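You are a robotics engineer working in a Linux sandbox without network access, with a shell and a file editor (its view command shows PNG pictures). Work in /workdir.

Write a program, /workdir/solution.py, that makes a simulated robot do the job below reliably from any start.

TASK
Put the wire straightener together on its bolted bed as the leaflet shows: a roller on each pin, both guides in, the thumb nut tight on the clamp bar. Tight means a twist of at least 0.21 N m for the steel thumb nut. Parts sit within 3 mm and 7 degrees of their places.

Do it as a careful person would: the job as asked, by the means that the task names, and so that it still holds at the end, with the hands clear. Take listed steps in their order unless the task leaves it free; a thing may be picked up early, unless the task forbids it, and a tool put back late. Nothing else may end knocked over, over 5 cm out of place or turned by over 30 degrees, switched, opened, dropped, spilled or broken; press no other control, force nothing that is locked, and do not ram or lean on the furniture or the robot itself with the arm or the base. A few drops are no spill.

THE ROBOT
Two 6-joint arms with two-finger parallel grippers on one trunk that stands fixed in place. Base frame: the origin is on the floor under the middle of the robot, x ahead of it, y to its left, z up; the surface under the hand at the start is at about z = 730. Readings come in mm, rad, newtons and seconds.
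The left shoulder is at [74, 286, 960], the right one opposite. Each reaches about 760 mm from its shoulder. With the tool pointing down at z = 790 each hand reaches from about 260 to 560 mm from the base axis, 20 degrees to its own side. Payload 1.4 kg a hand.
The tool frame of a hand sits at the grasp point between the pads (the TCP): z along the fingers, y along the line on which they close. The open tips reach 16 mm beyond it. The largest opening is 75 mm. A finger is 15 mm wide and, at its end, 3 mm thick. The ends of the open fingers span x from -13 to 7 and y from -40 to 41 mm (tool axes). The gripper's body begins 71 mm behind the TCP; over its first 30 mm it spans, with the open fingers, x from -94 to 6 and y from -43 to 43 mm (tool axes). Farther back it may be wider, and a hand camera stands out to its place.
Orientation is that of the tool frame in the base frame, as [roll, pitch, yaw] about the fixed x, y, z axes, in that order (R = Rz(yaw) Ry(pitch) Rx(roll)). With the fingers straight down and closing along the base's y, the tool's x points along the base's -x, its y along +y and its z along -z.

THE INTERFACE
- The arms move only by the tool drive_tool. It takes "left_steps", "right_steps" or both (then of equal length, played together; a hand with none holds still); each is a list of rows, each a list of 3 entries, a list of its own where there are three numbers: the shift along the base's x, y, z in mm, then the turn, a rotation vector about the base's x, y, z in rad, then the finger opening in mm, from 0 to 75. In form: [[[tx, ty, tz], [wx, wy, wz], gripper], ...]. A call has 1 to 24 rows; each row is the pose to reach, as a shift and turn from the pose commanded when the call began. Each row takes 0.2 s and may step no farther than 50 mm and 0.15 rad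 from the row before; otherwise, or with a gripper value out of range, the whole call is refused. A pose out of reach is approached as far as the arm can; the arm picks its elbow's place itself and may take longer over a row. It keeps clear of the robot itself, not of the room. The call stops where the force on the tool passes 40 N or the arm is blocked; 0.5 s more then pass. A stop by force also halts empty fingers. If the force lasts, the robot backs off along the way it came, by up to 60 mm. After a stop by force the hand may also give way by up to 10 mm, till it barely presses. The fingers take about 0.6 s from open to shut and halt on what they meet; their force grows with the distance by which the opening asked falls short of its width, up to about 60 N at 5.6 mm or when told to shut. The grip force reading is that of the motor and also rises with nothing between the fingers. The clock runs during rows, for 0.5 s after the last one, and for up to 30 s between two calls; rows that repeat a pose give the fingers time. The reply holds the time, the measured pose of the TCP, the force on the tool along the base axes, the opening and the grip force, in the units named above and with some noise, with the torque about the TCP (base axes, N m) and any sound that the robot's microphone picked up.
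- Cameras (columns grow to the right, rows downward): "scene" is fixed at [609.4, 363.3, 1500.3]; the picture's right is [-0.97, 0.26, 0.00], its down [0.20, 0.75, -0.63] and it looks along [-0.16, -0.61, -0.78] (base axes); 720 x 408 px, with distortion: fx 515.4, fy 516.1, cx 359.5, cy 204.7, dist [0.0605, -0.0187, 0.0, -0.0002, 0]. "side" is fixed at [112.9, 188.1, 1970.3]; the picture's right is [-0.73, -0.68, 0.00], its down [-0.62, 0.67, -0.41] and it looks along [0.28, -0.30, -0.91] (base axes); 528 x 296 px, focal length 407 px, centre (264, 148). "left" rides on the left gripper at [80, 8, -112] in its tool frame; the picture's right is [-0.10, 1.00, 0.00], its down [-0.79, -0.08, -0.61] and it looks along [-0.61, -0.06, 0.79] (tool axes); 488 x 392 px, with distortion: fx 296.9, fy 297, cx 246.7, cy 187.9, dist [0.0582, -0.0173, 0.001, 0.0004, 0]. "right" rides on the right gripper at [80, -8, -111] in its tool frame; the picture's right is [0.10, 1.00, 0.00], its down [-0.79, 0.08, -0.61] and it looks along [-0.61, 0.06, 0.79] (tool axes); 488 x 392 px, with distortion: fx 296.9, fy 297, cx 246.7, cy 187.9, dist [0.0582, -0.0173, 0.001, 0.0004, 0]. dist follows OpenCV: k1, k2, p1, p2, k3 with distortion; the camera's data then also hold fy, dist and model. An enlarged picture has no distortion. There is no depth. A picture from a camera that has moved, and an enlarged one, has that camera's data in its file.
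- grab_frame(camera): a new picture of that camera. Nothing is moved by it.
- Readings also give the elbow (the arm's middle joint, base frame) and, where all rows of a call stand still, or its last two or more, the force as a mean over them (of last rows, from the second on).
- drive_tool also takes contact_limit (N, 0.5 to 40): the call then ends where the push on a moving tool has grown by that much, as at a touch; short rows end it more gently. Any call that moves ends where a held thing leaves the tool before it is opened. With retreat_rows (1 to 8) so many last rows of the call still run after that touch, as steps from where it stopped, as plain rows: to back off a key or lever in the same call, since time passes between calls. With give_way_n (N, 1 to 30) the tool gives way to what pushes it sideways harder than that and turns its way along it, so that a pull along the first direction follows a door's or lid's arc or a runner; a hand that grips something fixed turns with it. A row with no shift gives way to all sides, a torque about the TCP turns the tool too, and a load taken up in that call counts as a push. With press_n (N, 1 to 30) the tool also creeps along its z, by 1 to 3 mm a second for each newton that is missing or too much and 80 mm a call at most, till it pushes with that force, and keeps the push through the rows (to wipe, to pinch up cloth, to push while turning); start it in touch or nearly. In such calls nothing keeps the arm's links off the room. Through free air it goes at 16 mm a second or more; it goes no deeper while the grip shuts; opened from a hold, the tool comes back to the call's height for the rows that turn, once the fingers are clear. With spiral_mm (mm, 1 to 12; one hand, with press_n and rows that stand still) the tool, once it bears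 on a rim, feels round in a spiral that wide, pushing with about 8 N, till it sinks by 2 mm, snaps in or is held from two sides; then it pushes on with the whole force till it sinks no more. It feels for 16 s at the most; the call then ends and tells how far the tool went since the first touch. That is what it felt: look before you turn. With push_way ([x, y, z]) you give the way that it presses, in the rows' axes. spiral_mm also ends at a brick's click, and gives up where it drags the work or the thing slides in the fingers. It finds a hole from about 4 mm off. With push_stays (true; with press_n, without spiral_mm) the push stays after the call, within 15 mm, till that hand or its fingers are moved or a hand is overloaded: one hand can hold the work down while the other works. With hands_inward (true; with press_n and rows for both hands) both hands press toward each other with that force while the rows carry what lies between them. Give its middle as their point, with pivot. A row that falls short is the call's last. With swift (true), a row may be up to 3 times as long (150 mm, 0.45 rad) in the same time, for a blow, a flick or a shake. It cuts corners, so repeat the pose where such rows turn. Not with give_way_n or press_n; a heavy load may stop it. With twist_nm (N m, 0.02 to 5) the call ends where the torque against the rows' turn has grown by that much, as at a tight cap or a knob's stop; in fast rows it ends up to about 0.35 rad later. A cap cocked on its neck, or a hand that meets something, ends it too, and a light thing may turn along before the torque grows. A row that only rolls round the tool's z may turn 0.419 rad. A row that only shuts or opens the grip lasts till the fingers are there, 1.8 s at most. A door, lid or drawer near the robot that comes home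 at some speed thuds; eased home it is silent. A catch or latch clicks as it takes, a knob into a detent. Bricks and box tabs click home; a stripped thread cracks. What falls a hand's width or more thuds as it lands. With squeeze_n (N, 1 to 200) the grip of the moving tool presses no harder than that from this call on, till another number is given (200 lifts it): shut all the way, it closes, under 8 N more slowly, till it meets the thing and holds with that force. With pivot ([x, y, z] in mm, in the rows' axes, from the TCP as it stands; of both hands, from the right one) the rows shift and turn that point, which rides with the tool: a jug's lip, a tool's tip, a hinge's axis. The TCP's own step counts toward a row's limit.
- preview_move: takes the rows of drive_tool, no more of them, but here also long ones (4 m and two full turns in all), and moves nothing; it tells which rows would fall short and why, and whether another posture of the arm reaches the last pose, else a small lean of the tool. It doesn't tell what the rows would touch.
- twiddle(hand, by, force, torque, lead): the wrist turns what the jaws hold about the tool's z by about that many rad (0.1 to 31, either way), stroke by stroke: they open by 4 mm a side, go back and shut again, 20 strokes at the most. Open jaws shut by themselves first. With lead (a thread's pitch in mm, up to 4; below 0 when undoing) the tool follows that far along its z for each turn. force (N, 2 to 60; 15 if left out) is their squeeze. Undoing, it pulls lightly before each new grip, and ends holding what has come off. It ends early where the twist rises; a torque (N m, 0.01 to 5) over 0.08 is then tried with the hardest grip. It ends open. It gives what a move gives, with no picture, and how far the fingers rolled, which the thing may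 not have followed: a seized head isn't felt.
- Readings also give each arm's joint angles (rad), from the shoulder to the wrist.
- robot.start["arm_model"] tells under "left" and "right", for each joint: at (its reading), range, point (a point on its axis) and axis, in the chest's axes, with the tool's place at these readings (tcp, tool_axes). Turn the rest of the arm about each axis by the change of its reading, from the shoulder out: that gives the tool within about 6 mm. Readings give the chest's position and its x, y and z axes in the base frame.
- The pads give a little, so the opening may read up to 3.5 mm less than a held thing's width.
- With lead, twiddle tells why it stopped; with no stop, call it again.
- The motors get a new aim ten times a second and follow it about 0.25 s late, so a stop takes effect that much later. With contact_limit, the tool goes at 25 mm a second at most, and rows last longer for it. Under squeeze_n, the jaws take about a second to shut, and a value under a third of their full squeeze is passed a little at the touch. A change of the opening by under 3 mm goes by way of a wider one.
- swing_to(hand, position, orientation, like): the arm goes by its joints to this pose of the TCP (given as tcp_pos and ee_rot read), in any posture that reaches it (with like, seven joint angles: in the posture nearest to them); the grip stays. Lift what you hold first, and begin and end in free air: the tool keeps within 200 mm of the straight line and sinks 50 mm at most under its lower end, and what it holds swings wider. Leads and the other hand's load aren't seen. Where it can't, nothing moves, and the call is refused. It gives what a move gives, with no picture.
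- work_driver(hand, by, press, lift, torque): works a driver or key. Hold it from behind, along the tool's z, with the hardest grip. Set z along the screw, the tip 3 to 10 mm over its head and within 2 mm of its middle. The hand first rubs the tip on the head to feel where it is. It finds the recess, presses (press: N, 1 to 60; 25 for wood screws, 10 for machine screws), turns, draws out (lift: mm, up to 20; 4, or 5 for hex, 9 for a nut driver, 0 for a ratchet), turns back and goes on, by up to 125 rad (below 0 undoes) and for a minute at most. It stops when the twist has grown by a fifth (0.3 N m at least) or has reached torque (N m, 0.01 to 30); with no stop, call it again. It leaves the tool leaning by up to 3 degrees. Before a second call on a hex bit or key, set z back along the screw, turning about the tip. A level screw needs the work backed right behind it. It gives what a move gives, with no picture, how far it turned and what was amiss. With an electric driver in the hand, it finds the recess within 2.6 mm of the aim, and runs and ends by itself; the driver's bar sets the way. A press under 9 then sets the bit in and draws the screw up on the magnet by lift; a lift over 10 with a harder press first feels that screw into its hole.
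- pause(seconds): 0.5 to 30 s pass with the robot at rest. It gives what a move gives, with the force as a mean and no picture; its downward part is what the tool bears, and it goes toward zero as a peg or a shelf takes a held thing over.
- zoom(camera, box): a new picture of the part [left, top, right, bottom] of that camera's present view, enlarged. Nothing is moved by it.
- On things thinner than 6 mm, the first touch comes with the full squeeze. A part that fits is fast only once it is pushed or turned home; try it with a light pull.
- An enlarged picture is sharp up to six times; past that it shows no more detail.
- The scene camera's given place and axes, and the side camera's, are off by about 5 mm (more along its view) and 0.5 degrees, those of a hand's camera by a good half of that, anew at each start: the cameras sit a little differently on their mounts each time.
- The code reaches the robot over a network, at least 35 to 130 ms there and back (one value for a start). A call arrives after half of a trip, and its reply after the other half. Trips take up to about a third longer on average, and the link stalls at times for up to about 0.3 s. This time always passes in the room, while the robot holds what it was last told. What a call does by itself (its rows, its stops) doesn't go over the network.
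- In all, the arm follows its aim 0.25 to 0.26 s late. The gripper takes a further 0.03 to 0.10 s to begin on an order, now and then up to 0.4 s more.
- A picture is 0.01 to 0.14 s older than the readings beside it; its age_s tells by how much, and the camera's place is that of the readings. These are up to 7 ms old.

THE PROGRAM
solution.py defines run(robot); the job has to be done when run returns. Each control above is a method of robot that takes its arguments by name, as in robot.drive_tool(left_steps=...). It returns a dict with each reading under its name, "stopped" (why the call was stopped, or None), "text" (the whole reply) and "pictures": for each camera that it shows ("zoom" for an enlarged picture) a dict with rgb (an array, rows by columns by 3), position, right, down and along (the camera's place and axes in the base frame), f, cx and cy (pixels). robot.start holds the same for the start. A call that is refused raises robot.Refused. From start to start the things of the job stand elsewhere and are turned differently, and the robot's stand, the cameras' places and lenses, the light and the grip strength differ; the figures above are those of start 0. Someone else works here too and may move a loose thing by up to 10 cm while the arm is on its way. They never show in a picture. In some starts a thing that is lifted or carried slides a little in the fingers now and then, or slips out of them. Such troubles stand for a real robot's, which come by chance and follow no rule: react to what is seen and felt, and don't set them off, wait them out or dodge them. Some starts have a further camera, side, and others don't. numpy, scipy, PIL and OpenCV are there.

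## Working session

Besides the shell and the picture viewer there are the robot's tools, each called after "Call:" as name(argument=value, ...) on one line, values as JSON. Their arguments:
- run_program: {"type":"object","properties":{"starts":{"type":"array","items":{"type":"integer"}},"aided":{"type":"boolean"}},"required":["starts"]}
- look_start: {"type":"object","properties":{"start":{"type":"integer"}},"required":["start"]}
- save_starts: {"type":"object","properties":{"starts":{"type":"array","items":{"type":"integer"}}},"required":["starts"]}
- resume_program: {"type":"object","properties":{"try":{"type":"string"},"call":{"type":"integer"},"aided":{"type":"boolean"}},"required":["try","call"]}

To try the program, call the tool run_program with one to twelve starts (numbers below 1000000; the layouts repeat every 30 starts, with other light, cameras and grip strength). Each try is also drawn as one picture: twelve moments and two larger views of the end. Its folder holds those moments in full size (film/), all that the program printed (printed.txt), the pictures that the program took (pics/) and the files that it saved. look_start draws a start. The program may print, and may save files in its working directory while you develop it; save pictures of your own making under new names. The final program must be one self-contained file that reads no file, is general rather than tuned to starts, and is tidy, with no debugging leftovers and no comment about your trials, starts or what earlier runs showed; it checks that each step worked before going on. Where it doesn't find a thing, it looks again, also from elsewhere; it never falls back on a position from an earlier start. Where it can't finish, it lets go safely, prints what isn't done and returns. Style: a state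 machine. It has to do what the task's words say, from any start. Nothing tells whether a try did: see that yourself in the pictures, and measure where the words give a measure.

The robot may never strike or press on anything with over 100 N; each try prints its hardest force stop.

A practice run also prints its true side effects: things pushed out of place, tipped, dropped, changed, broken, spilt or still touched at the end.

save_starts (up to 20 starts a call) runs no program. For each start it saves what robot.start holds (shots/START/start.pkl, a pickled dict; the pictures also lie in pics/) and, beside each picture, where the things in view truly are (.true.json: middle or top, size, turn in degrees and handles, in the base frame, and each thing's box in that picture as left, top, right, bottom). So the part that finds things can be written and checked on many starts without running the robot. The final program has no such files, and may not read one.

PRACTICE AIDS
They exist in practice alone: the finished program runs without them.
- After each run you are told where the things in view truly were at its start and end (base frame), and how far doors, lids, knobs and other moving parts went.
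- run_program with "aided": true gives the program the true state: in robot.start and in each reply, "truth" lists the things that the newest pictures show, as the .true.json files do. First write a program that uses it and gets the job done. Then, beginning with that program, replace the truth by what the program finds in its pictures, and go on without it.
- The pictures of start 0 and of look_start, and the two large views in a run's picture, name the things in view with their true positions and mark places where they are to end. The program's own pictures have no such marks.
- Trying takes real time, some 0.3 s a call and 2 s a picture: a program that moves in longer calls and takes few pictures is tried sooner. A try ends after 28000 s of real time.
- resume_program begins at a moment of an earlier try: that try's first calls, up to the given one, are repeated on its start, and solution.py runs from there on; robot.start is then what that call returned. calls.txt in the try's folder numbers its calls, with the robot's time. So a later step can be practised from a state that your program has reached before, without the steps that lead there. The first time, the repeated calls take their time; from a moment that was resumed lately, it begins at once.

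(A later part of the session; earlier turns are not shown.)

```bash
cd /workdir; cat src/p2*.py src/p3*.py
```

```text
# ---------------------------------------------------------------------------- the things

TABLE_HEIGHT = 730
PLATE_TOP, RAIL_TOP, STUD_TOP, PIN_TOP = 10, 26, 52, 52
RAIL_HOLES = [(-36.5, y) for y in (0, -52, 52)]
BLOCK_HOLES = [(x, -10) for x in (-26, 26)]
SOCKETS = [(-21.5, y) for y in (-99, 99)]
STUD = (38, 0)
RACK_HOLES = [(0, y) for y in (-76, -38, 0, 38, 76)]


def bed_shape():
    bed, foot = Shape(2), PLATE_TOP + 0.2
    corners = np.array([(-1, -1), (1, -1), (1, 1), (-1, 1)])
    bed.loop(corners * (64.5, 114.6), 9.45)
    bed.loop(corners * (64.9, 114.8), 0.9)
    bed.solids.append(prism(corners * (64.5, 114.6), (0.9, 9.45)))
    bed.box((-56, -20), (-78, 78), (foot, RAIL_TOP))
    bed.box((25.7, 63.7), (-15.2, 15.2), (foot, 25.4))
    for x, y in RAIL_HOLES:
        bed.ring(x, y, RAIL_TOP, 5.1, density=2)
    for side in (-1, 1):
        bed.box((55.2, 63.7), (11.7 * side, 15.3 * side), (25.4, 32.6))
        bed.box((-17.8, 24.7), (45.75 * side, 51.2 * side), (foot, 17.55))
        for x in (-52, 49.9):
            bed.prism(polygon(7, 6)[:, ::-1] + (x, 100 * side), foot, 13.6)
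    for x, y in SOCKETS:
        bed.prism((x, y) + corners * (11.1, 8.1), foot, 25.7)
        bed.loop((x, y) + corners * (8.33, 5.32), 25.7)
    bed.cylinder(*STUD, 22, STUD_TOP, 3.82, 0.8)
    return bed


def slab_shape(size, holes, radius, step):
    slab = Shape(step)
    half = np.array(size) / 2
    slab.box(*np.c_[-half, half])
    for (x, y), z in itertools.product(holes, (-half[2], half[2])):
        slab.ring(x, y, z, radius, density=2)
    return slab


def guide_shape():
    guide = slab_shape((9.7, 15.7, 35.7), [], 0, 0.8)
    for x in (-4.85, 4.85):
        guide.ring(0, 0, 0, 2.2, shift(x, 0, 5) @ about(Y, np.pi / 2))
    return guide


def nut_shape():
    nut = Shape(1)
    nut.cylinder(0, 0, -2.5, 7.5, 14.65)
    nut.cylinder(0, 0, -7.5, -2.5, 7.7)
    for z in (-7.5, 7.5):
        nut.ring(0, 0, z, 4.25)
    return nut


def roller_shape():
    roller = Shape(1)
    roller.cylinder(0, 0, -7, 7, 16)
    for z in (-7, 7):
        roller.ring(0, 0, z, 5.3)
    return roller


def pin_shape():
    pin = Shape(0.7)
    pin.cylinder(0, 0, -21, 21, 5, 1.2)
    return pin


def rack_shape():
    rack = Shape(3)
    rack.box((-24, 24), (-100, 100), (-13, -1))
    rack.box((-18, 18), (-98, 98), (-1, 13))
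    return rack


def reel_shape():
    reel = Shape(2)
    reel.cylinder(0, 0, -10, 10, 25)
    return reel


@dataclass(eq=False)
class Kind:
    """A kind of thing. Its frame lies in its middle, with z up when it stands."""
    name: str
    count: int
    shape: Shape
    size: tuple
    colour: str
    turns: int = 1              # how many turns about z leave it the same; 0 for a round thing
    bite: float = 0             # how far below its top the fingertips grip it
    falls: tuple = ()           # the turns that take it from standing to its other ways to rest

    @property
    def rests(self):
        """The poses in which it can rest on the table at the origin, the standing one first."""
        return [shift(0, 0, abs(turn[2, :3]) @ self.size / 2) @ turn for turn in (np.eye(4), *self.falls)]

    @property
    def corners(self):
        return np.vstack([solid.corners for solid in self.shape.solids])


ON_SIDE, ON_FACE, ON_HEAD = about(X, 90 * DEG), about(Y, 90 * DEG), about(X, 180 * DEG)
BED = bed_shape()
BLOCK = Kind("slide block", 1, slab_shape((90, 44, 16), BLOCK_HOLES, 5.3, 1.5),
             (90, 44, 16), "yellow", 1, 5.5)
BAR = Kind("clamp bar", 1, slab_shape((21.7, 49.7, 11.7), [(0, 0)], 4.6, 1),
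           (22, 50, 12), "red", 2, 8.5, (ON_FACE,))
NUT = Kind("thumb nut", 1, nut_shape(), (30, 30, 15), "grey", 0, 10, (ON_SIDE, ON_HEAD))
PIN = Kind("pin", 5, pin_shape(), (10, 10, 42), "grey", 0, 14, (ON_SIDE,))
ROLLER = Kind("roller", 5, roller_shape(), (32, 32, 14), "black", 0, 10.5, (ON_SIDE,))
GUIDE = Kind("guide", 2, guide_shape(), (10, 16, 36), "yellow", 2, 14, (ON_SIDE, ON_FACE))
RACK = Kind("pin rack", 1, rack_shape(), (48, 200, 26), "yellow", 2)
REEL = Kind("reel", 2, reel_shape(), (50, 50, 20), "bright", 0)


@dataclass(eq=False)
class Thing:
    kind: Kind
    pose: np.ndarray
    score: float = 1.0

    @property
    def at(self):
        return self.pose[:3, 3]

    @property
    def corners(self):
        return apply(self.pose, self.kind.corners)

    def solids(self):
        return self.kind.shape.placed(self.pose)


# The hand, in its tool frame. A finger is given by levels along z: its back edge (x), and how
# far its inner and its outer face lie from the plane in which the two fingers meet.
FINGER_FRONT = 6.9
FINGER_LEVELS = [(17.2, -4.4, 0, 1.63), (-12.45, -27.6, 0.24, 7.1), (-30, -44.8, 1.85, 14.4),
                 (-52, -68, 3, 24.5), (-71, -92, 3, 24.5)]
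FINGER = [Solid([(x, y, z) for z, back, *ys in pair for x in (FINGER_FRONT, back) for y in ys])
          for pair in zip(FINGER_LEVELS, FINGER_LEVELS[1:])]
HAND_BODY = [cuboid((-94, 12), (-50, 50), (-90, -68)),
             prism(polygon(32, 8, -44, 0), (-200, -90))]
CAMERA_BODY = [cuboid((-14, 86), (-13, 13), (-128, -114)),
               cuboid((-12, 12), (-20, 20), (-22, 2)).moved(shift(80, 0, -112) @ about(Y, -0.66))]


def hand_solids(opening):
    fingers = [Solid(solid.corners * (1, side, 1) + (0, side * opening / 2, 0))
               for solid in FINGER for side in (-1, 1)]
    return fingers + HAND_BODY


def finger_outline(opening):
    """The edges of the fingers that stand out against what lies beyond them."""
    outline = Shape(1)
    for side in (-1, 1):
        half = side * opening / 2
        front = [(FINGER_FRONT, half + side * outer, z) for z, _, _, outer in FINGER_LEVELS[:3]]
        back = [(x, half + side * inner, z) for z, x, inner, _ in FINGER_LEVELS[:3]]
        outline.line(*front)
        outline.line(*back)
        outline.line(front[0], back[0])
    return outline


# ---------------------------------------------------------------------------- pictures

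class View:
    """A picture with its camera's pose, and the solids that may stand in its way."""

    def __init__(self, picture):
        self.rgb = picture["rgb"]
        self.size = np.array(self.rgb.shape[1::-1])
        self.focal = np.array([picture["f"], picture.get("fy", picture["f"])])
        self.centre = np.array([picture["cx"], picture["cy"]])
        self.lens = picture.get("dist", (0, 0))[:2]
        axes = np.transpose([picture[name] for name in ("right", "down", "along")])
        self.read_pose = pose_of(Rotation.from_matrix(axes).as_matrix(), picture["position"])
        self.pose = self.read_pose
        self.screens = []
        self.table = np.ones(3)
        self.soft = softened(self.rgb)

    def excerpt(self, point, radius, scale):
        """The part of the picture round a point, at no more than so many pixels to the mm."""
        part = copy.copy(self)
        factor = min(1, scale / self.scale(point))
        half = int(radius * self.scale(point) * factor) + 4
        corner = self.project(point) * factor - half
        smooth = cv2.GaussianBlur(self.rgb, (0, 0), max(0.1, 0.45 / factor - 0.3))
        part.rgb = cv2.warpAffine(smooth, np.c_[np.eye(2) * factor, -corner], (2 * half, 2 * half),
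                                  borderMode=cv2.BORDER_REPLICATE)
        part.size, part.soft = np.array([2 * half, 2 * half]), softened(part.rgb)
        part.focal, part.centre = self.focal * factor, self.centre * factor - corner
        return part

    def seen_from(self, frame):
        """The same view, with its places given in another frame."""
        other = copy.copy(self)
        other.pose = inv(frame) @ self.pose
        other.screens = [solid.moved(inv(frame)) for solid in self.screens]
        return other

    def behind(self, solids):
        """The same view, with more solids standing in its way."""
        other = copy.copy(self)
        other.screens = self.screens + solids
        return other

    @property
    def eye(self):
        return self.pose[:3, 3]

    def bulge(self, flat):
        square = np.minimum((flat ** 2).sum(-1, keepdims=True), 2)
        return 1 + square * (self.lens[0] + square * self.lens[1])

    def project(self, points):
        local = apply(inv(self.pose), points)
        flat = local[..., :2] / np.maximum(local[..., 2:], 1)
        return self.centre + self.focal * flat * self.bulge(flat)

    def ground(self, pixels, height=0):
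        """Where the rays of these pixels come down to a height."""
        bent = (np.asarray(pixels) - self.centre) / self.focal
        flat = bent / self.bulge(bent / self.bulge(bent))
        rays = flat @ self.pose[:3, :2].T + self.pose[:3, 2]
        return self.eye + rays * (height - self.eye[2]) / np.minimum(rays[..., 2:], -1e-3)

    def inside(self, pixels, rim=3):
        return ((pixels > rim) & (pixels < self.size - 1 - rim)).all(-1)

    def scale(self, point):
        """Pixels to the millimetre at a point."""
        return self.focal[0] / max(10, (point - self.eye) @ self.pose[:3, 2])

    def box_round(self, points, most=6):
        """The box for an enlarged picture that shows all of these points."""
        pixels = self.project(points)
        low, high = pixels.min(0), pixels.max(0)
        half = self.size / 2 * np.clip(((high - low) / self.size).max(), 1 / most, 1)
        middle = np.clip((low + high) / 2, half, self.size - half)
        return [int(round(value)) for value in (*(middle - half), *(middle + half))]

    def outline(self, shape, pose, most=500):
        """A shape's visible edge points, their pixels and normals, and the share that shows."""
        rows = shape.edges(apply(inv(pose), self.eye))
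        rows = rows[::max(1, len(rows) // most)]
        points = apply(pose, rows[:, :3])
        pixels = self.project(points)
        ways = self.project(points + 0.1 * rows[:, 3:] @ pose[:3, :3].T) - pixels
        normals = np.c_[-ways[:, 1], ways[:, 0]] / (norm(ways, axis=1, keepdims=True) + 1e-9)
        seen = self.inside(pixels)
        seen[seen] = ~hidden(self.eye, points[seen], self.screens)
        return points[seen], pixels[seen], normals[seen], seen.mean()

    def edges_near(self, pixels, normals, reach):
        """Offsets along each normal at which the picture changes most, and how clearly."""
        offsets = np.arange(-reach - 1, reach + 1.01, 0.5)
        across = pixels[:, None] + offsets[:, None] * normals[:, None]
        along = np.c_[-normals[:, 1], normals[:, 0]][:, None]
        lines = [sample(self.soft, across + step * along, cv2.INTER_CUBIC) for step in (-1.5, 0, 1.5)]
        profile = sum(lines) / 3
        change = norm(profile[:, 2:] - profile[:, :-2], axis=2) / np.sqrt(3)
        askew = norm(lines[2] - lines[0], axis=2)[:, 2:-2] / np.sqrt(3) / 3
        before, here, after = change[:, :-2], change[:, 1:-1], change[:, 2:]
        fine = np.clip((before - after) / np.minimum(before - 2 * here + after, -1e-9), -1, 1)
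        peak = np.where((here >= before) & (here > after), here, 0) ** 2
        clarity = peak / (peak + 0.012 ** 2) / (1 + (askew / (0.35 * here + 1e-6)) ** 4)
        return offsets[2:-2] + fine / 4, clarity

    def edge_maps(self, blur):
        """For eight directions, how much more the picture changes that way than the others."""
        dx, dy = (cv2.Sobel(self.soft, -1, *order) for order in ((1, 0), (0, 1)))
        maps = np.array([np.minimum(norm(dx * np.cos(a) + dy * np.sin(a), axis=2), 0.35)
                         for a in np.arange(8) * np.pi / 8], "f4")
        return np.array([cv2.GaussianBlur(m, (0, 0), blur) for m in maps - maps.mean(0)])


def softened(rgb):
    return cv2.GaussianBlur(np.sqrt(rgb.astype("f4") / 255), (0, 0), 0.8)


def sample(image, pixels, how=cv2.INTER_LINEAR):
    pixels = np.asarray(pixels, "f4")
    return cv2.remap(image, pixels[..., 0], pixels[..., 1], how, borderMode=cv2.BORDER_REPLICATE)


@dataclass
class Fit:
    pose: np.ndarray
    support: float = 0.0        # the share of the visible edges that the picture bears out
    shown: float = 0.0          # the share of the edges that are in sight
    doubt: np.ndarray = field(default_factory=lambda: np.full(6, np.inf))
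    evidence: float = 0.0       # how much distinct outline is borne out, less what is not


def fit(view, shape, guess, doubt, widths=(3, 2, 1.4, 1, 0.7), start=None, pivot=None):
    """Draws a shape's edges onto those of the picture. The pose is held to the guess as firmly
    as the doubt (about the pivot) asks, and the search narrows through the widths (pixels)."""
    pose = guess if start is None else start
    anchor = guess[:3, 3] if pivot is None else pivot
    result = Fit(pose)
    for width in widths:
        points, pixels, normals, shown = view.outline(shape, pose)
        if len(points) < 12:
            return Fit(pose)
        offsets, clarity = view.edges_near(pixels, normals, np.ceil(3 * width))
        pivot = apply(pose @ inv(guess), anchor)
        local = apply(inv(view.pose), points)
        pull = np.c_[normals, -(normals * local[:, :2]).sum(1) / local[:, 2]]
        pull = (pull * view.focal[0] / local[:, 2:]) @ view.pose[:3, :3].T
        slopes = np.c_[pull, np.cross(points - pivot, pull)]
        strayed, step = twist_of(pose @ inv(guess), anchor), np.zeros(6)
        for _ in range(4):
            misses = (slopes @ step)[:, None] - offsets
            shares = clarity * np.exp(-0.5 * (misses / width) ** 2)
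            total = shares.sum(1)
            trust = total / (total + 0.15)
            weights = trust * min(1, 80 / len(points)) / max(0.7, width / 2) ** 2
            miss = (shares * misses).sum(1) / (total + 1e-9)
            stiffness = slopes.T @ (slopes * weights[:, None]) + np.diag(doubt ** -2.0)
            step -= np.linalg.solve(stiffness,
                                    slopes.T @ (weights * miss) + (strayed + step) / doubt ** 2)
        pose = motion(step, pivot) @ pose
        cells = np.unique(pixels // (2.5 * view.scale(pivot)) @ (1, 1e4), return_inverse=True)[1]
        evidence = ((trust - 0.35) / np.bincount(cells)[cells]).sum()
        result = Fit(pose, trust.mean(), shown, np.sqrt(np.diag(inv(stiffness))), evidence)
    return result


def likeliest(fits):
    """The first fit, which is the expected one, unless another explains clearly more."""
    best = max(fits, key=lambda found: found.evidence)
    return best if best.evidence > 1.25 * fits[0].evidence + 1 else fits[0]


def slide_scores(view, maps, shape, pose, reach):
    """How well a shape's edges match when the picture of it slides by up to reach pixels."""
    _, pixels, normals, _ = view.outline(shape, pose, 200)
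    sectors = np.round(np.arctan2(normals[:, 1], normals[:, 0]) / np.pi * 8).astype(int) % 8
    scores = np.zeros((2 * reach + 1, 2 * reach + 1), "f4")
    for (u, v), sector in zip(pixels.round().astype(int), sectors):
        scores += maps[sector, v:v + 2 * reach + 1, u:u + 2 * reach + 1]
    return scores / max(20, len(pixels))


def best_slides(view, maps, shape, poses, reach, count):
    """The best few distinct matches, as (score, pose, slide in pixels), among sliding poses."""
    maps = np.pad(maps, ((0, 0), (reach, reach), (reach, reach)))
    found = []
    for pose in poses:
        scores = slide_scores(view, maps, shape, pose, reach)
        rows, columns = np.nonzero(scores == maximum_filter(scores, 9))
        for i in np.argsort(-scores[rows, columns])[:count]:
            found.append((scores[rows[i], columns[i]], pose, np.array([columns[i], rows[i]]) - reach))
    kept = []
    for score, pose, slide in sorted(found, key=lambda match: -match[0]):
        if len(kept) < count and not any(
                norm(slide - near) < 4 and norm(between(pose, like)[3:]) < 14 * DEG
                for _, like, near in kept):
            kept.append((score, pose, slide))
    return kept


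def find_camera(view, doubt, wide=False):
    """Corrects the view's pose by the edges of the bed, if they bear it out; gives the fit."""
    starts = [np.eye(4)]
    if wide:
        sight = -view.eye
        poses = [motion(np.r_[sight * farther, sight / norm(sight) * roll * DEG])
                 for roll in range(-6, 7, 2) for farther in (-0.04, 0, 0.04)]
        for _, pose, slide in best_slides(view, view.edge_maps(2), BED, poses, 55, 2):
            starts.append(shift(view.pose[:3, :2] @ slide / view.scale(np.zeros(3))) @ pose)
    blur = max(3.0, view.scale(np.zeros(3)) * min(doubt[0], 1.2))
    widths = [*np.geomspace(blur, 2, 3), 1.4, 1, 0.7]
    best = max((fit(view, BED, np.eye(4), doubt, widths, start, view.eye) for start in starts),
               key=lambda found: found.support)
    if best.support > 0.5:
        view.pose = inv(best.pose) @ view.pose
    return best
```

```bash
cd /workdir; cat src/p4*.py src/p5*.py
```

```text
# ---------------------------------------------------------------------------- finding things

WORK_AREA = ((-330, 250), (-470, 400))


def grid(xs, ys, step, height=0):
    """Points of a level grid, with x along the first index."""
    x, y = np.meshgrid(np.arange(*xs, step), np.arange(*ys, step), indexing="ij")
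    return np.stack([x, y, np.full(x.shape, height)], -1).astype(float)


def ramp(values, low, high):
    return np.clip((values - low) / (high - low), 0, 1)


def likeness(colour, rgb, table):
    """How much, from 0 to 1, pixels look like a colour, taking the table for a middle grey."""
    red, green, blue = np.moveaxis(np.log((rgb + 6.0) / (table + 6.0)), -1, 0)
    light, warmth = (red + green + blue) / 3, red - blue
    tint = np.hypot(red - green, green - blue)
    if colour == "table":
        return ramp(tint, 0.16, 0.08) * ramp(light, -0.85, -0.65)
    if colour == "green":
        return ramp(green - (red + blue) / 2, 0.08, 0.16) * ramp(green - red, 0.05, 0.15)
    if colour == "black":
        return ramp(light, -0.2, -0.7) * ramp(tint, 0.5, 0.3)
    if colour == "grey":
        return ramp(tint, 0.45, 0.25) * ramp(light, -1.1, -0.7)
    if colour == "red":
        return ramp(red - green, 0.25, 0.45) * ramp(red - 2 * green + blue, 0.05, 0.3)
    if colour == "yellow":
        glare = 1 + ramp(rgb[..., 0], 240, 255)
        return ramp(warmth * glare, 0.12, 0.3) * ramp((green - blue) * glare, 0.08, 0.2)
    return ramp(tint, 0.12, 0.25)


def find_bed(view):
    """The bed's pose in the frame that the view's pose is given in, by its colour and edges."""
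    step = 4
    points = grid((100, 900), (-600, 600), step, TABLE_HEIGHT + 14)
    pixels = view.project(points)
    colours, seen = sample(view.rgb, pixels), view.inside(pixels)
    near = seen & (norm(points[..., :2] - (450, 0), axis=-1) < 300)
    green = (likeness("green", colours, np.median(colours[near], 0)) * seen).astype("f4")
    cells, best = grid((-160, 161), (-160, 161), step), (-np.inf,)
    for yaw in np.arange(0, 180, 4) * DEG:
        beyond = (abs(apply(about(Z, -yaw), cells)[..., :2]) - (65, 115)).max(-1)
        match = cv2.filter2D(green, -1, (beyond < 0) - 1.5 * ((beyond > 8) & (beyond < 22)))
        if match.max() > best[0]:
            best = match.max(), points[np.unravel_index(match.argmax(), match.shape)], yaw
    _, centre, yaw = best
    poses = [shift(centre[:2], TABLE_HEIGHT) @ about(Z, yaw + (half + nudge) * DEG)
             for half in (0, 180) for nudge in (-4, -2, 0, 2, 4)]
    fits = [fit(view, BED, slid(view, pose, slide), spread(10, 6, 0.5, 3), (2, 1.4, 1, 0.7))
            for _, pose, slide in best_slides(view, view.edge_maps(1), BED, poses, 12, 4)]
    return max(fits, key=lambda found: found.support)


def slid(view, pose, slide):
    """The pose, moved over the table so that its picture slides by so many pixels."""
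    centre = pose[:3, 3]
    return shift(view.ground(view.project(centre) + slide, centre[2]) - centre) @ pose


def tile_boxes(view, points):
    """Overlapping boxes for enlarged pictures that together show these points in detail."""
    pixels = view.project(points)
    pixels = pixels[view.inside(pixels)]
    size = view.size / np.clip(1.3 / view.scale(np.zeros(3)), 2, 4)
    low, high = pixels.min(0), np.maximum(pixels.max(0) - size, pixels.min(0))
    overlap = 60 * view.scale(np.zeros(3))
    counts = np.ceil((high - low) / (size - overlap)).astype(int) + 1
    corners = itertools.product(*[np.linspace(*ends) for ends in zip(low, high, counts)])
    corners = [np.minimum(corner, view.size - size) for corner in corners]
    return [[int(value) for value in (*corner, *(corner + size))] for corner in corners
            if (abs(pixels - corner - size / 2) < size / 2 - overlap / 3).all(1).any()]


def table_colour(view, things=()):
    """The colour of the bare table in a picture."""
    pixels = grid((4, view.size[0] - 4), (4, view.size[1] - 4), 12)[..., :2].reshape(-1, 2)
    points = view.ground(pixels)
    bare = (abs(points[:, :2] - (-70, -40)) < (235, 350)).all(1)
    solids = [BED.solids[0], *view.screens, *[s for thing in things for s in thing.solids()]]
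    bare[bare] = ~hidden(view.eye, points[bare] + 0.5 * Z, solids)
    colours = sample(cv2.blur(view.rgb, (3, 3)), pixels[None, bare | (bare.sum() < 20)])[0]
    colours = colours.astype(float)
    hues = np.log(colours[:, [0, 2]] + 6) - np.log(colours[:, 1:2] + 6)
    plain = norm(hues, axis=1) < 0.35
    common = np.median(hues[plain | ~plain.any()], 0)
    apart = norm(hues - common, axis=1)
    return np.median(colours[apart <= np.quantile(apart, 0.4)], 0)


def colours_of(view, kind, pose):
    """Colours that a picture has inside a thing's outline, and just outside it."""
    corners = view.project(apply(pose, kind.corners))
    hull = cv2.convexHull(corners.astype("f4"))[:, 0]
    rim = np.vstack([hull + share * (np.roll(hull, 1, 0) - hull) for share in (0, 0.33, 0.67)])
    middle = view.project(pose[:3, 3])
    outward = (rim - middle) / norm(rim - middle, axis=1, keepdims=True)
    for pixels in (np.vstack([middle + part * (rim - middle) for part in (0.4, 0.6, 0.8)]),
                   rim + outward * (2 + 4 * view.scale(pose[:3, 3]))):
        seen = view.inside(pixels) & ~hidden(view.eye, view.ground(pixels, pose[2, 3]), view.screens)
        yield sample(view.rgb, pixels[None])[0, seen] if seen.any() else view.table[None]


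def colour_match(view, kind, pose):
    """How well a thing's colour fills its outline, less how much it spills beyond it."""
    within, beyond = (likeness(kind.colour, colours, view.table).mean()
                      for colours in colours_of(view, kind, pose))
    if kind.colour == "grey":
        return within
    return min(1, within * (2 if kind.colour == "black" else 1)) - 0.6 * beyond


def rated(view, kind, found):
    """A fit as a thing, scored by its edges and its colour."""
    score = found.support * ramp(colour_match(view, kind, found.pose), -0.2, 0.7)
    return Thing(kind, found.pose, score * ramp(found.shown, 0.2, 0.7))


def locate(view, kind, poses, radius, doubt, tries=4):
    """The best match for a thing within a radius of any of these poses, which share a place."""
    centre, extent = poses[0][:3, 3], norm(kind.size) / 2
    coarse = view.excerpt(centre, extent + radius, min(1.5, 32 / extent))
    reach = int(radius * coarse.scale(centre)) + 2
    blur = max(2, 1.5 * view.scale(centre) / coarse.scale(centre))
    widths = (*np.geomspace(blur, 1.4, 3), 1, 0.7)
    matches = best_slides(coarse, coarse.edge_maps(1.2), kind.shape, poses, reach, tries)
    found = [rated(view, kind, fit(view, kind.shape, slid(coarse, pose, slide), doubt, widths))
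             for _, pose, slide in matches]
    return max(found, key=lambda thing: thing.score)


def roller_or_nut(view, thing):
    """Tells the two discs apart, by their bores and by how dark their sides are."""
    roller, nut = (fit(view, kind.shape, thing.pose, spread(5, 1, 0.2, 5)) for kind in (ROLLER, NUT))
    within, _ = colours_of(view, ROLLER, roller.pose)
    light = np.quantile(np.log((within + 6.0) / (view.table + 6.0)).mean(1), 0.15)
    if (roller.support - nut.support + 0.06) / 0.04 - (light + 1.05) / 0.3 > 0:
        return rated(view, ROLLER, roller)
    return rated(view, NUT, nut)


def any_yaw(kind, rest, place):
    """The poses of a thing that rests on a place in one way, however it is turned there."""
    turns = kind.turns if upright(rest) else 1
    return shift(place) @ about(Z, np.arange(0, 360 / turns, 6) * DEG if turns else [0]) @ rest


def upright(pose):
    return pose[2, 2] > 0.9


def likely_places(view, kind, known):
    """Places, best first, where a picture has an unknown patch of this kind's size and colour."""
    step = 2
    points = grid(*WORK_AREA, step, kind.size[2] / 2)
    pixels = view.project(points)
    seen = view.inside(pixels)
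    image = likeness(kind.colour, view.rgb, view.table).astype("f4")
    if kind.colour == "grey":
        slope = np.hypot(*[cv2.Sobel(view.soft.mean(2), -1, *way) for way in ((1, 0), (0, 1))])
        image *= ramp(slope, 0.04, 0.2)
    for thing in known:
        if thing.kind.colour == kind.colour:
            cv2.fillConvexPoly(image, cv2.convexHull(view.project(thing.corners).astype("i4")), 0)
    patch = sample(image, pixels) * seen
    width = np.sqrt(kind.size[0] * kind.size[1]) / 2.5 / step
    patch = cv2.GaussianBlur(patch, (0, 0), width) - cv2.GaussianBlur(patch, (0, 0), 2.2 * width)
    peaks = (patch == maximum_filter(patch, int(3 * width))) & (patch > 0.04) & seen
    return points[peaks][np.argsort(-patch[peaks])]


def floor_behind(view, kind, place, solids):
    """The spot of the table or of the solids that a thing seen toward a place would rest on."""
    half = min(kind.size) / 2
    ray = np.array([view.ground(view.project(place), z + half) for z in range(40, -1, -2)])
    under = np.min([solid.distance(ray - (half + 0.6) * Z) for solid in solids], 0) < 0
    return ray[under.argmax()] - half * Z if under.any() else place * (1, 1, 0)


def detect(view, kind, known, room, fallen):
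    """What seems to be of this kind in a picture, besides the known things. A kind that may
    have fallen is looked for in every way to rest, and on the bed too."""
    solids = BED.solids + [solid for thing in known for solid in thing.solids()]
    view = view.behind(solids)
    places = likely_places(view, kind, known)
    places = places[room.on_table(places)]
    if fallen:
        places = [floor_behind(view, kind, place, solids) for place in places[:kind.count + 9]]
    else:
        places = places[(abs(places[:, :2]) > (62, 112)).any(1)][:kind.count + 3] * (1, 1, 0)
    found = []
    for place, rest in itertools.product(places, kind.rests if fallen else kind.rests[:1]):
        doubt = spread(5, 3, 8, 15) if place[2] > 1 else spread(5, 0.7, 0.2, 15)
        thing = locate(view, kind, any_yaw(kind, rest, place), 8 + max(kind.size) / 4, doubt)
        found.append(roller_or_nut(view, thing) if kind in (ROLLER, NUT) else thing)
    return [thing for thing in found if room.on_table(thing.at)]


def overlap(one, other):
    """Whether two things would take up the same space."""
    return any((solid.distance(np.vstack([b.at, 0.3 * b.at + 0.7 * b.corners])) < 0).any()
               for a, b in ((one, other), (other, one)) for solid in a.solids())


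def sift(found, known):
    """The best of the finds, as many as are missing of each kind and none within another."""
    kept = list(known)
    for thing in sorted(found, key=lambda thing: -thing.score):
        enough = sum(other.kind is thing.kind for other in kept) >= thing.kind.count
        if thing.score > 0.45 and not enough and not any(overlap(thing, other) for other in kept):
            kept.append(thing)
    return kept[len(known):]


def table_edges(view):
    """The x of the table's near edge and the y of its right edge, where the wall stands."""
    step = 3
    points = grid((-450, 120), (-600, 200), step)
    pixels = view.project(points)
    bare = (likeness("table", sample(view.rgb, pixels), view.table) - 0.45) * view.inside(pixels)
    xs, ys = points[:, 0, 0], points[0, :, 1]
    near = xs[np.cumsum(bare[::-1, ys > -330].mean(1))[::-1].argmax()]
    right = ys[np.cumsum(bare[xs > -230, ::-1].mean(0))[::-1].argmax()]
    return min(near, -150), min(right, -250)


# ---------------------------------------------------------------------------- the arms

FLIP = np.diag([-1.0, 1, -1, 1])        # the tool pointing down, its camera toward -x
REST = shift(215, 0, 60) @ FLIP         # where a hand waits, seen from its shoulder
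SHOULDERS = {"left": (60, 300, 960), "right": (60, -300, 960)}
UPPER_ARM, FOREARM, WRIST, FLANGE = 264, (245, 60), 74, (44, 166.3)
LINKS = [(shift(0, 0, 0), Z), (shift(20, 0, 0), Y),
         (shift(0, 0, UPPER_ARM) @ about(Y, -np.pi / 2), Y),
         (shift(FOREARM[0], 0, FOREARM[1]) @ about(Y, -np.pi / 2), Y),
         (shift(0, 0, -WRIST), X), (shift(0, 0, 0), -Z)]
JOINT_RANGES = np.array([(-2.5, 2.5), (-1.53, 2.05), (0.3, 3.0), (-1.53, 1.53), (-1.53, 1.53),
                         (-2.05, 2.05)])
LONGEST_SPAN = 514                      # from the shoulder to the wrist
YAW_PLAY = 0.13 * DEG                   # the first joint's backlash, which no reading shows
FRICTION = np.array([0.08, 0.2, 0.18, 0.5, 0.38, 0.4]) * DEG   # how far each joint trails its aim


class Setback(Exception):
    """A step did not work out."""


def joint_frames(joints):
    """The frames of the six joints and of the tool, seen from the shoulder."""
    frames = [np.eye(4)]
    for (link, axis), angle in zip(LINKS, np.moveaxis(joints, -1, 0)):
        frames.append(frames[-1] @ link @ about(axis, angle))
    return frames[1:] + [frames[-1] @ shift(-FLANGE[0], 0, -FLANGE[1]) @ FLIP]


def forward(joints):
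    return joint_frames(joints)[-1]


def backward(tools):
    """Joint angles for tool poses seen from the shoulder, and the span that each takes."""
    wrist = (tools @ (-FLANGE[0], 0, -FLANGE[1], 1))[..., :3]
    yaw = np.arctan2(wrist[..., 1], wrist[..., 0])
    way = (about(Z, -yaw) @ tools)[..., :3, 2]
    pitch, side = np.arctan2(way[..., 0], -way[..., 2]), np.arcsin(np.clip(way[..., 1], -1, 1))
    rest = about(X, -side) @ about(Y, pitch) @ about(Z, -yaw) @ tools @ FLIP
    out = np.hypot(wrist[..., 0], wrist[..., 1]) - 20 - WRIST * np.sin(pitch)
    up = wrist[..., 2] + WRIST * np.cos(pitch)
    span, forearm = np.hypot(out, up), np.hypot(*FOREARM)
    bend = np.arccos(np.clip((span ** 2 - UPPER_ARM ** 2 - forearm ** 2) / (2 * UPPER_ARM * forearm),
                             -1, 1))
    rise = np.arctan2(up, out) + np.arctan2(forearm * np.sin(bend), UPPER_ARM + forearm * np.cos(bend))
    elbow = bend + np.arctan2(FOREARM[1], FOREARM[0])
    roll = -np.arctan2(rest[..., 1, 0], rest[..., 0, 0])
    return np.stack([yaw, np.pi / 2 - rise, elbow, np.pi / 2 + rise - elbow - pitch, side, roll],
                    -1), span


def eased(count):
    """Shares of a way for so many rows, starting and ending softly."""
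    return (1 - np.cos(np.arange(1, count + 1) / count * np.pi)) / 2


def rows_needed(twist, pace, turn=0.13):
    return max(1, int(np.ceil(1.57 * max(norm(twist[:3]) / pace, norm(twist[3:]) / turn))))


class Arm:
    """One arm: where its hand truly is, and how to get it to a pose in spite of soft joints."""

    def __init__(self, robot, side):
        self.robot, self.side = robot, side
        self.shoulder = shift(SHOULDERS[side])
        self.errors = np.zeros(18)      # joint zeros, the shoulder's place, the hand's place
        self.local = np.eye(4)          # what the last picture of the bed left unexplained
        self.sightings = []
        self.command = self.reading_in(robot.start)
        self.joints = backward(self.command)[0]
        self.slack = 0.0                # where the first joint stands in its backlash
        self.sag = np.zeros(6)          # how far each joint comes to rest short of its aim
        self.sag_doubt = 9.0            # the variance of that, over that of a single stop
        self.opening = 75.0
        self.load = np.empty((0, 3))    # the corners of what it holds, in the tool frame
        self.parked = False
        self.reply = robot.start
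        self.lens = View(robot.start["pictures"][side])
        self.read_mount = inv(shift(SHOULDERS[side]) @ self.command) @ self.lens.read_pose
        self.mount = self.read_mount

    # ---- where the hand is

    def reading_in(self, reply):
        rotation = Rotation.from_euler("xyz", reply[self.side + "_ee_rot"]).as_matrix()
        return pose_of(rotation, np.subtract(reply[self.side + "_tcp_pos"], SHOULDERS[self.side]))

    def note(self, reading):
        joints = backward(reading)[0]
        self.slack = np.clip(self.slack + joints[0] - self.joints[0], -YAW_PLAY, YAW_PLAY)
        self.joints = joints

    @property
    def links(self):
        return self.joints - np.eye(6)[0] * self.slack

    @property
    def gap(self):
        """The measured opening of the fingers."""
        return self.reply[self.side + "_opening"]

    def model(self, links, errors):
        return (self.shoulder @ motion(errors[6:12]) @ forward(links + errors[:6])
                @ motion(errors[12:]))

    def tool_at(self, links):
        return self.local @ self.model(links, self.errors)

    @property
    def tool(self):
        return self.tool_at(self.links)

    def links_for(self, tools):
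        origin = self.local @ self.shoulder @ motion(self.errors[6:12])
        joints, span = backward(inv(origin) @ tools @ inv(motion(self.errors[12:])))
        return joints - self.errors[:6], span

    def within_reach(self, tool, span=LONGEST_SPAN):
        """The pose, drawn in toward the shoulder as far as it is out of reach."""
        for _ in range(3):
            inward = (self.shoulder[:3, 3] - tool[:3, 3]) * (1, 1, 0)
            tool = shift(inward / norm(inward) * max(0, self.links_for(tool)[1] - span)) @ tool
        return tool

    def learn_place(self, tool, trust):
        """Takes in that the hand is truly at this pose, and fits the arm's errors anew."""
        near = [s for s in self.sightings if norm(s[0] - self.links) < 6 * DEG]
        self.sightings = [s for s in self.sightings if not any(s is n for n in near[1:])]
        self.sightings.append((self.links, tool, trust))
        links, tools, trusts = (np.array(column) for column in zip(*self.sightings))
        doubt = np.r_[np.full(6, 3.5 * DEG), spread(14, 2, 0.1, 0.6), spread(1, 1, 0.4, 0.4)]

        def misses(errors):
            now = self.model(links, errors)
            turns = Rotation.from_matrix(now[:, :3, :3] @ tools[:, :3, :3].transpose(0, 2, 1))
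            off = np.c_[now[:, :3, 3] - tools[:, :3, 3], turns.as_rotvec()] / spread(1, 1, 0.3, 0.3)
            return np.r_[(off * trusts[:, None]).ravel(), errors / doubt]

        self.errors = least_squares(misses, self.errors, x_scale=doubt, loss="soft_l1",
                                    f_scale=2, max_nfev=8).x
        self.local = tool @ inv(self.model(self.links, self.errors))

    # ---- its camera

    def picture(self, points=None, most=3):
        """A picture from the hand's camera; an enlarged one if points to be shown are given."""
        if points is None:
            view = View(self.robot.grab_frame(camera=self.side)["pictures"][self.side])
        else:
            self.lens.pose = self.tool @ self.mount
            box = self.lens.box_round(points, most)
            view = View(self.robot.zoom(camera=self.side, box=box)["pictures"]["zoom"])
        self.note(inv(shift(SHOULDERS[self.side])) @ view.read_pose @ inv(self.read_mount))
        view.pose = self.tool @ self.mount
        return view

    def find_fingers(self, view):
        """Measures how the camera sits on the hand, by the outline of the open fingers."""
        view = view.seen_from(view.pose @ inv(self.read_mount))
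        outline = finger_outline(self.gap)
        _, _, slide = best_slides(view, view.edge_maps(1.5), outline, [np.eye(4)], 22, 1)[0]
        start = shift(view.pose[:3, :2] @ slide / view.scale(np.zeros(3)))
        found = fit(view, outline, np.eye(4), spread(4, 4, 0.3, 0.3), (3, 2, 2, 1.4, 1), start)
        if found.support > 0.6:
            self.mount = inv(found.pose) @ self.read_mount
        return found.support > 0.6

    # ---- moving

    def send(self, aims, **options):
        """Drives through poses as the motors read them."""
        rows = []
        for aim in aims:
            last = rows[-1] if rows else self.command
            step = between(last, aim)
            count = int(max(norm(step[:3]) / 48, norm(step[3:]) / 0.145)) + 1
            rows += [motion(step * (i + 1) / count, last[:3, 3]) @ last for i in range(count)]
        for first in range(0, len(rows), 24):
            twists = [between(self.command, row) for row in rows[first:first + 24]]
            steps = [[twist[:3].tolist(), twist[3:].tolist(), self.opening] for twist in twists]
            self.reply = self.robot.drive_tool(**{self.side + "_steps": steps}, **options)
            self.note(self.reading_in(self.reply))
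            if self.reply["stopped"]:
                self.command = self.reading_in(self.reply)
                raise Setback(self.reply["stopped"])
            self.command = rows[first:first + 24][-1]

    def follow(self, tools, rest=2, free=True):
        """Takes the hand through poses, one to a row. Each joint is aimed as far ahead as its
        friction holds it back; in free air its sag is learnt from where it stops."""
        links = np.vstack([self.links, self.links_for(np.array(tools))[0]])
        rows = np.arange(1, len(links))
        heading = links[np.minimum(rows + 1, rows[-1])] - links[np.maximum(rows - 6, 0)]
        heading = np.clip(heading / (0.08 * DEG), -1, 1)
        aims = links[1:] + self.sag + heading * FRICTION
        aims[:, 0] += heading[:, 0] * YAW_PLAY + (1 - abs(heading[:, 0])) * self.slack
        aims = np.clip(aims, *JOINT_RANGES.T)
        self.send(forward(np.vstack([aims] + [aims[-1:]] * rest)))
        if free:
            self.sag_doubt += 0.2 + abs(links[-1] - links[0]).max() / (15 * DEG)
            gain = self.sag_doubt / (self.sag_doubt + 1)
            self.sag += gain * np.clip(links[-1] - self.links, -0.03, 0.03)
            self.sag_doubt *= 1 - gain

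    def glide(self, goal, pace=12, rest=2, free=True):
        """Goes straight to a pose, by at most pace mm a row."""
        start = self.tool
        twist = between(start, goal)
        tools = [motion(twist * share, start[:3, 3]) @ start
                 for share in eased(rows_needed(twist, pace))]
        self.follow([self.within_reach(tool) for tool in tools], rest, free)

    def trace(self, poses, pace=2.5, turn=0.06):
        """Goes slowly from pose to pose, in touch with the work."""
        tools = []
        for start, end in zip(poses, poses[1:]):
            twist = between(start, end)
            count = int(max(norm(twist[:3]) / pace, norm(twist[3:]) / turn, 1)) + 1
            tools += [motion(twist * (i + 1) / count, start[:3, 3]) @ start for i in range(count)]
        self.follow([self.within_reach(tool) for tool in tools], free=False)

    def clear(self, tool, room, extra=0):
        """The pose, moved up and away till the hand and its load are clear of everything."""
        points = apply(tool, np.vstack([hand_points(self.opening), self.load]))
        up = max(0, CARRY_HEIGHT + extra - points[:, 2].min())
        aside = max(0, room.wall_y + 6 + extra - points[:, 1].min())
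        ahead = max(0, 6 + extra - room.stand.distance(points + up * Z).min())
        return self.within_reach(shift(room.base[:3, 0] * ahead + (0, aside, up)) @ tool, LONGEST_SPAN - 7)

    def travel(self, goal, room, extra=0):
        """Swings over everything on the table to the nearest clear pose to a goal."""
        self.local, self.parked = np.eye(4), False
        ends = np.array([self.clear(self.tool, room), self.clear(goal, room, extra)])
        way = np.linspace(*self.links_for(ends)[0], 14)[1:-1]
        bulge = 14 * min(1, norm(between(*ends)[:3]) / 150)
        way = [self.clear(self.tool_at(links), room, extra + bulge * min(i + 1, 12 - i, 3) / 3)
               for i, links in enumerate(way)]
        path = [self.tool, ends[0], *way, ends[1]]
        twists = [between(*pair) for pair in zip(path, path[1:])]
        rows = np.cumsum([0] + [max(norm(t[:3]) / 42, norm(t[3:]) / 0.135, 1e-6) for t in twists])
        places = np.interp(eased(int(1.57 * rows[-1]) + 2) * rows[-1], rows, np.arange(len(path)))
        legs = np.minimum(places.astype(int), len(twists) - 1)
        self.follow([motion(twists[leg] * (place - leg), path[leg][:3, 3]) @ path[leg]
                     for leg, place in zip(legs, places)])

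    def sparing_yaw(self, goal, point):
        """The goal, leant about a point so that the first joint need not turn by a hair."""
        change = self.links_for(goal)[0][0] - self.links[0]
        if abs(change) > 0.3 * DEG:
            return goal
        wrist = apply(goal, (-FLANGE[0], 0, -FLANGE[1]))
        outward = (wrist - self.shoulder[:3, 3]) * (1, 1, 0)
        return motion(np.r_[0, 0, 0, outward * change / (wrist - point)[2]], point) @ goal

    def settle(self, goal, point, tolerance, pace=12, tries=3):
        """Goes to a pose and corrects until a point that rides with the hand is in its place."""
        for _ in range(tries):
            aim = self.sparing_yaw(goal, point)
            self.glide(aim, pace)
            if norm(twist_of(self.tool @ inv(aim), point)[:3] * (1, 1, 0.6)) < tolerance:
                break

    def set_fingers(self, opening, **options):
        self.opening = float(np.clip(opening, 0, 75))
        self.sag_doubt += 1
        self.send([self.command] * 2, **options)
```

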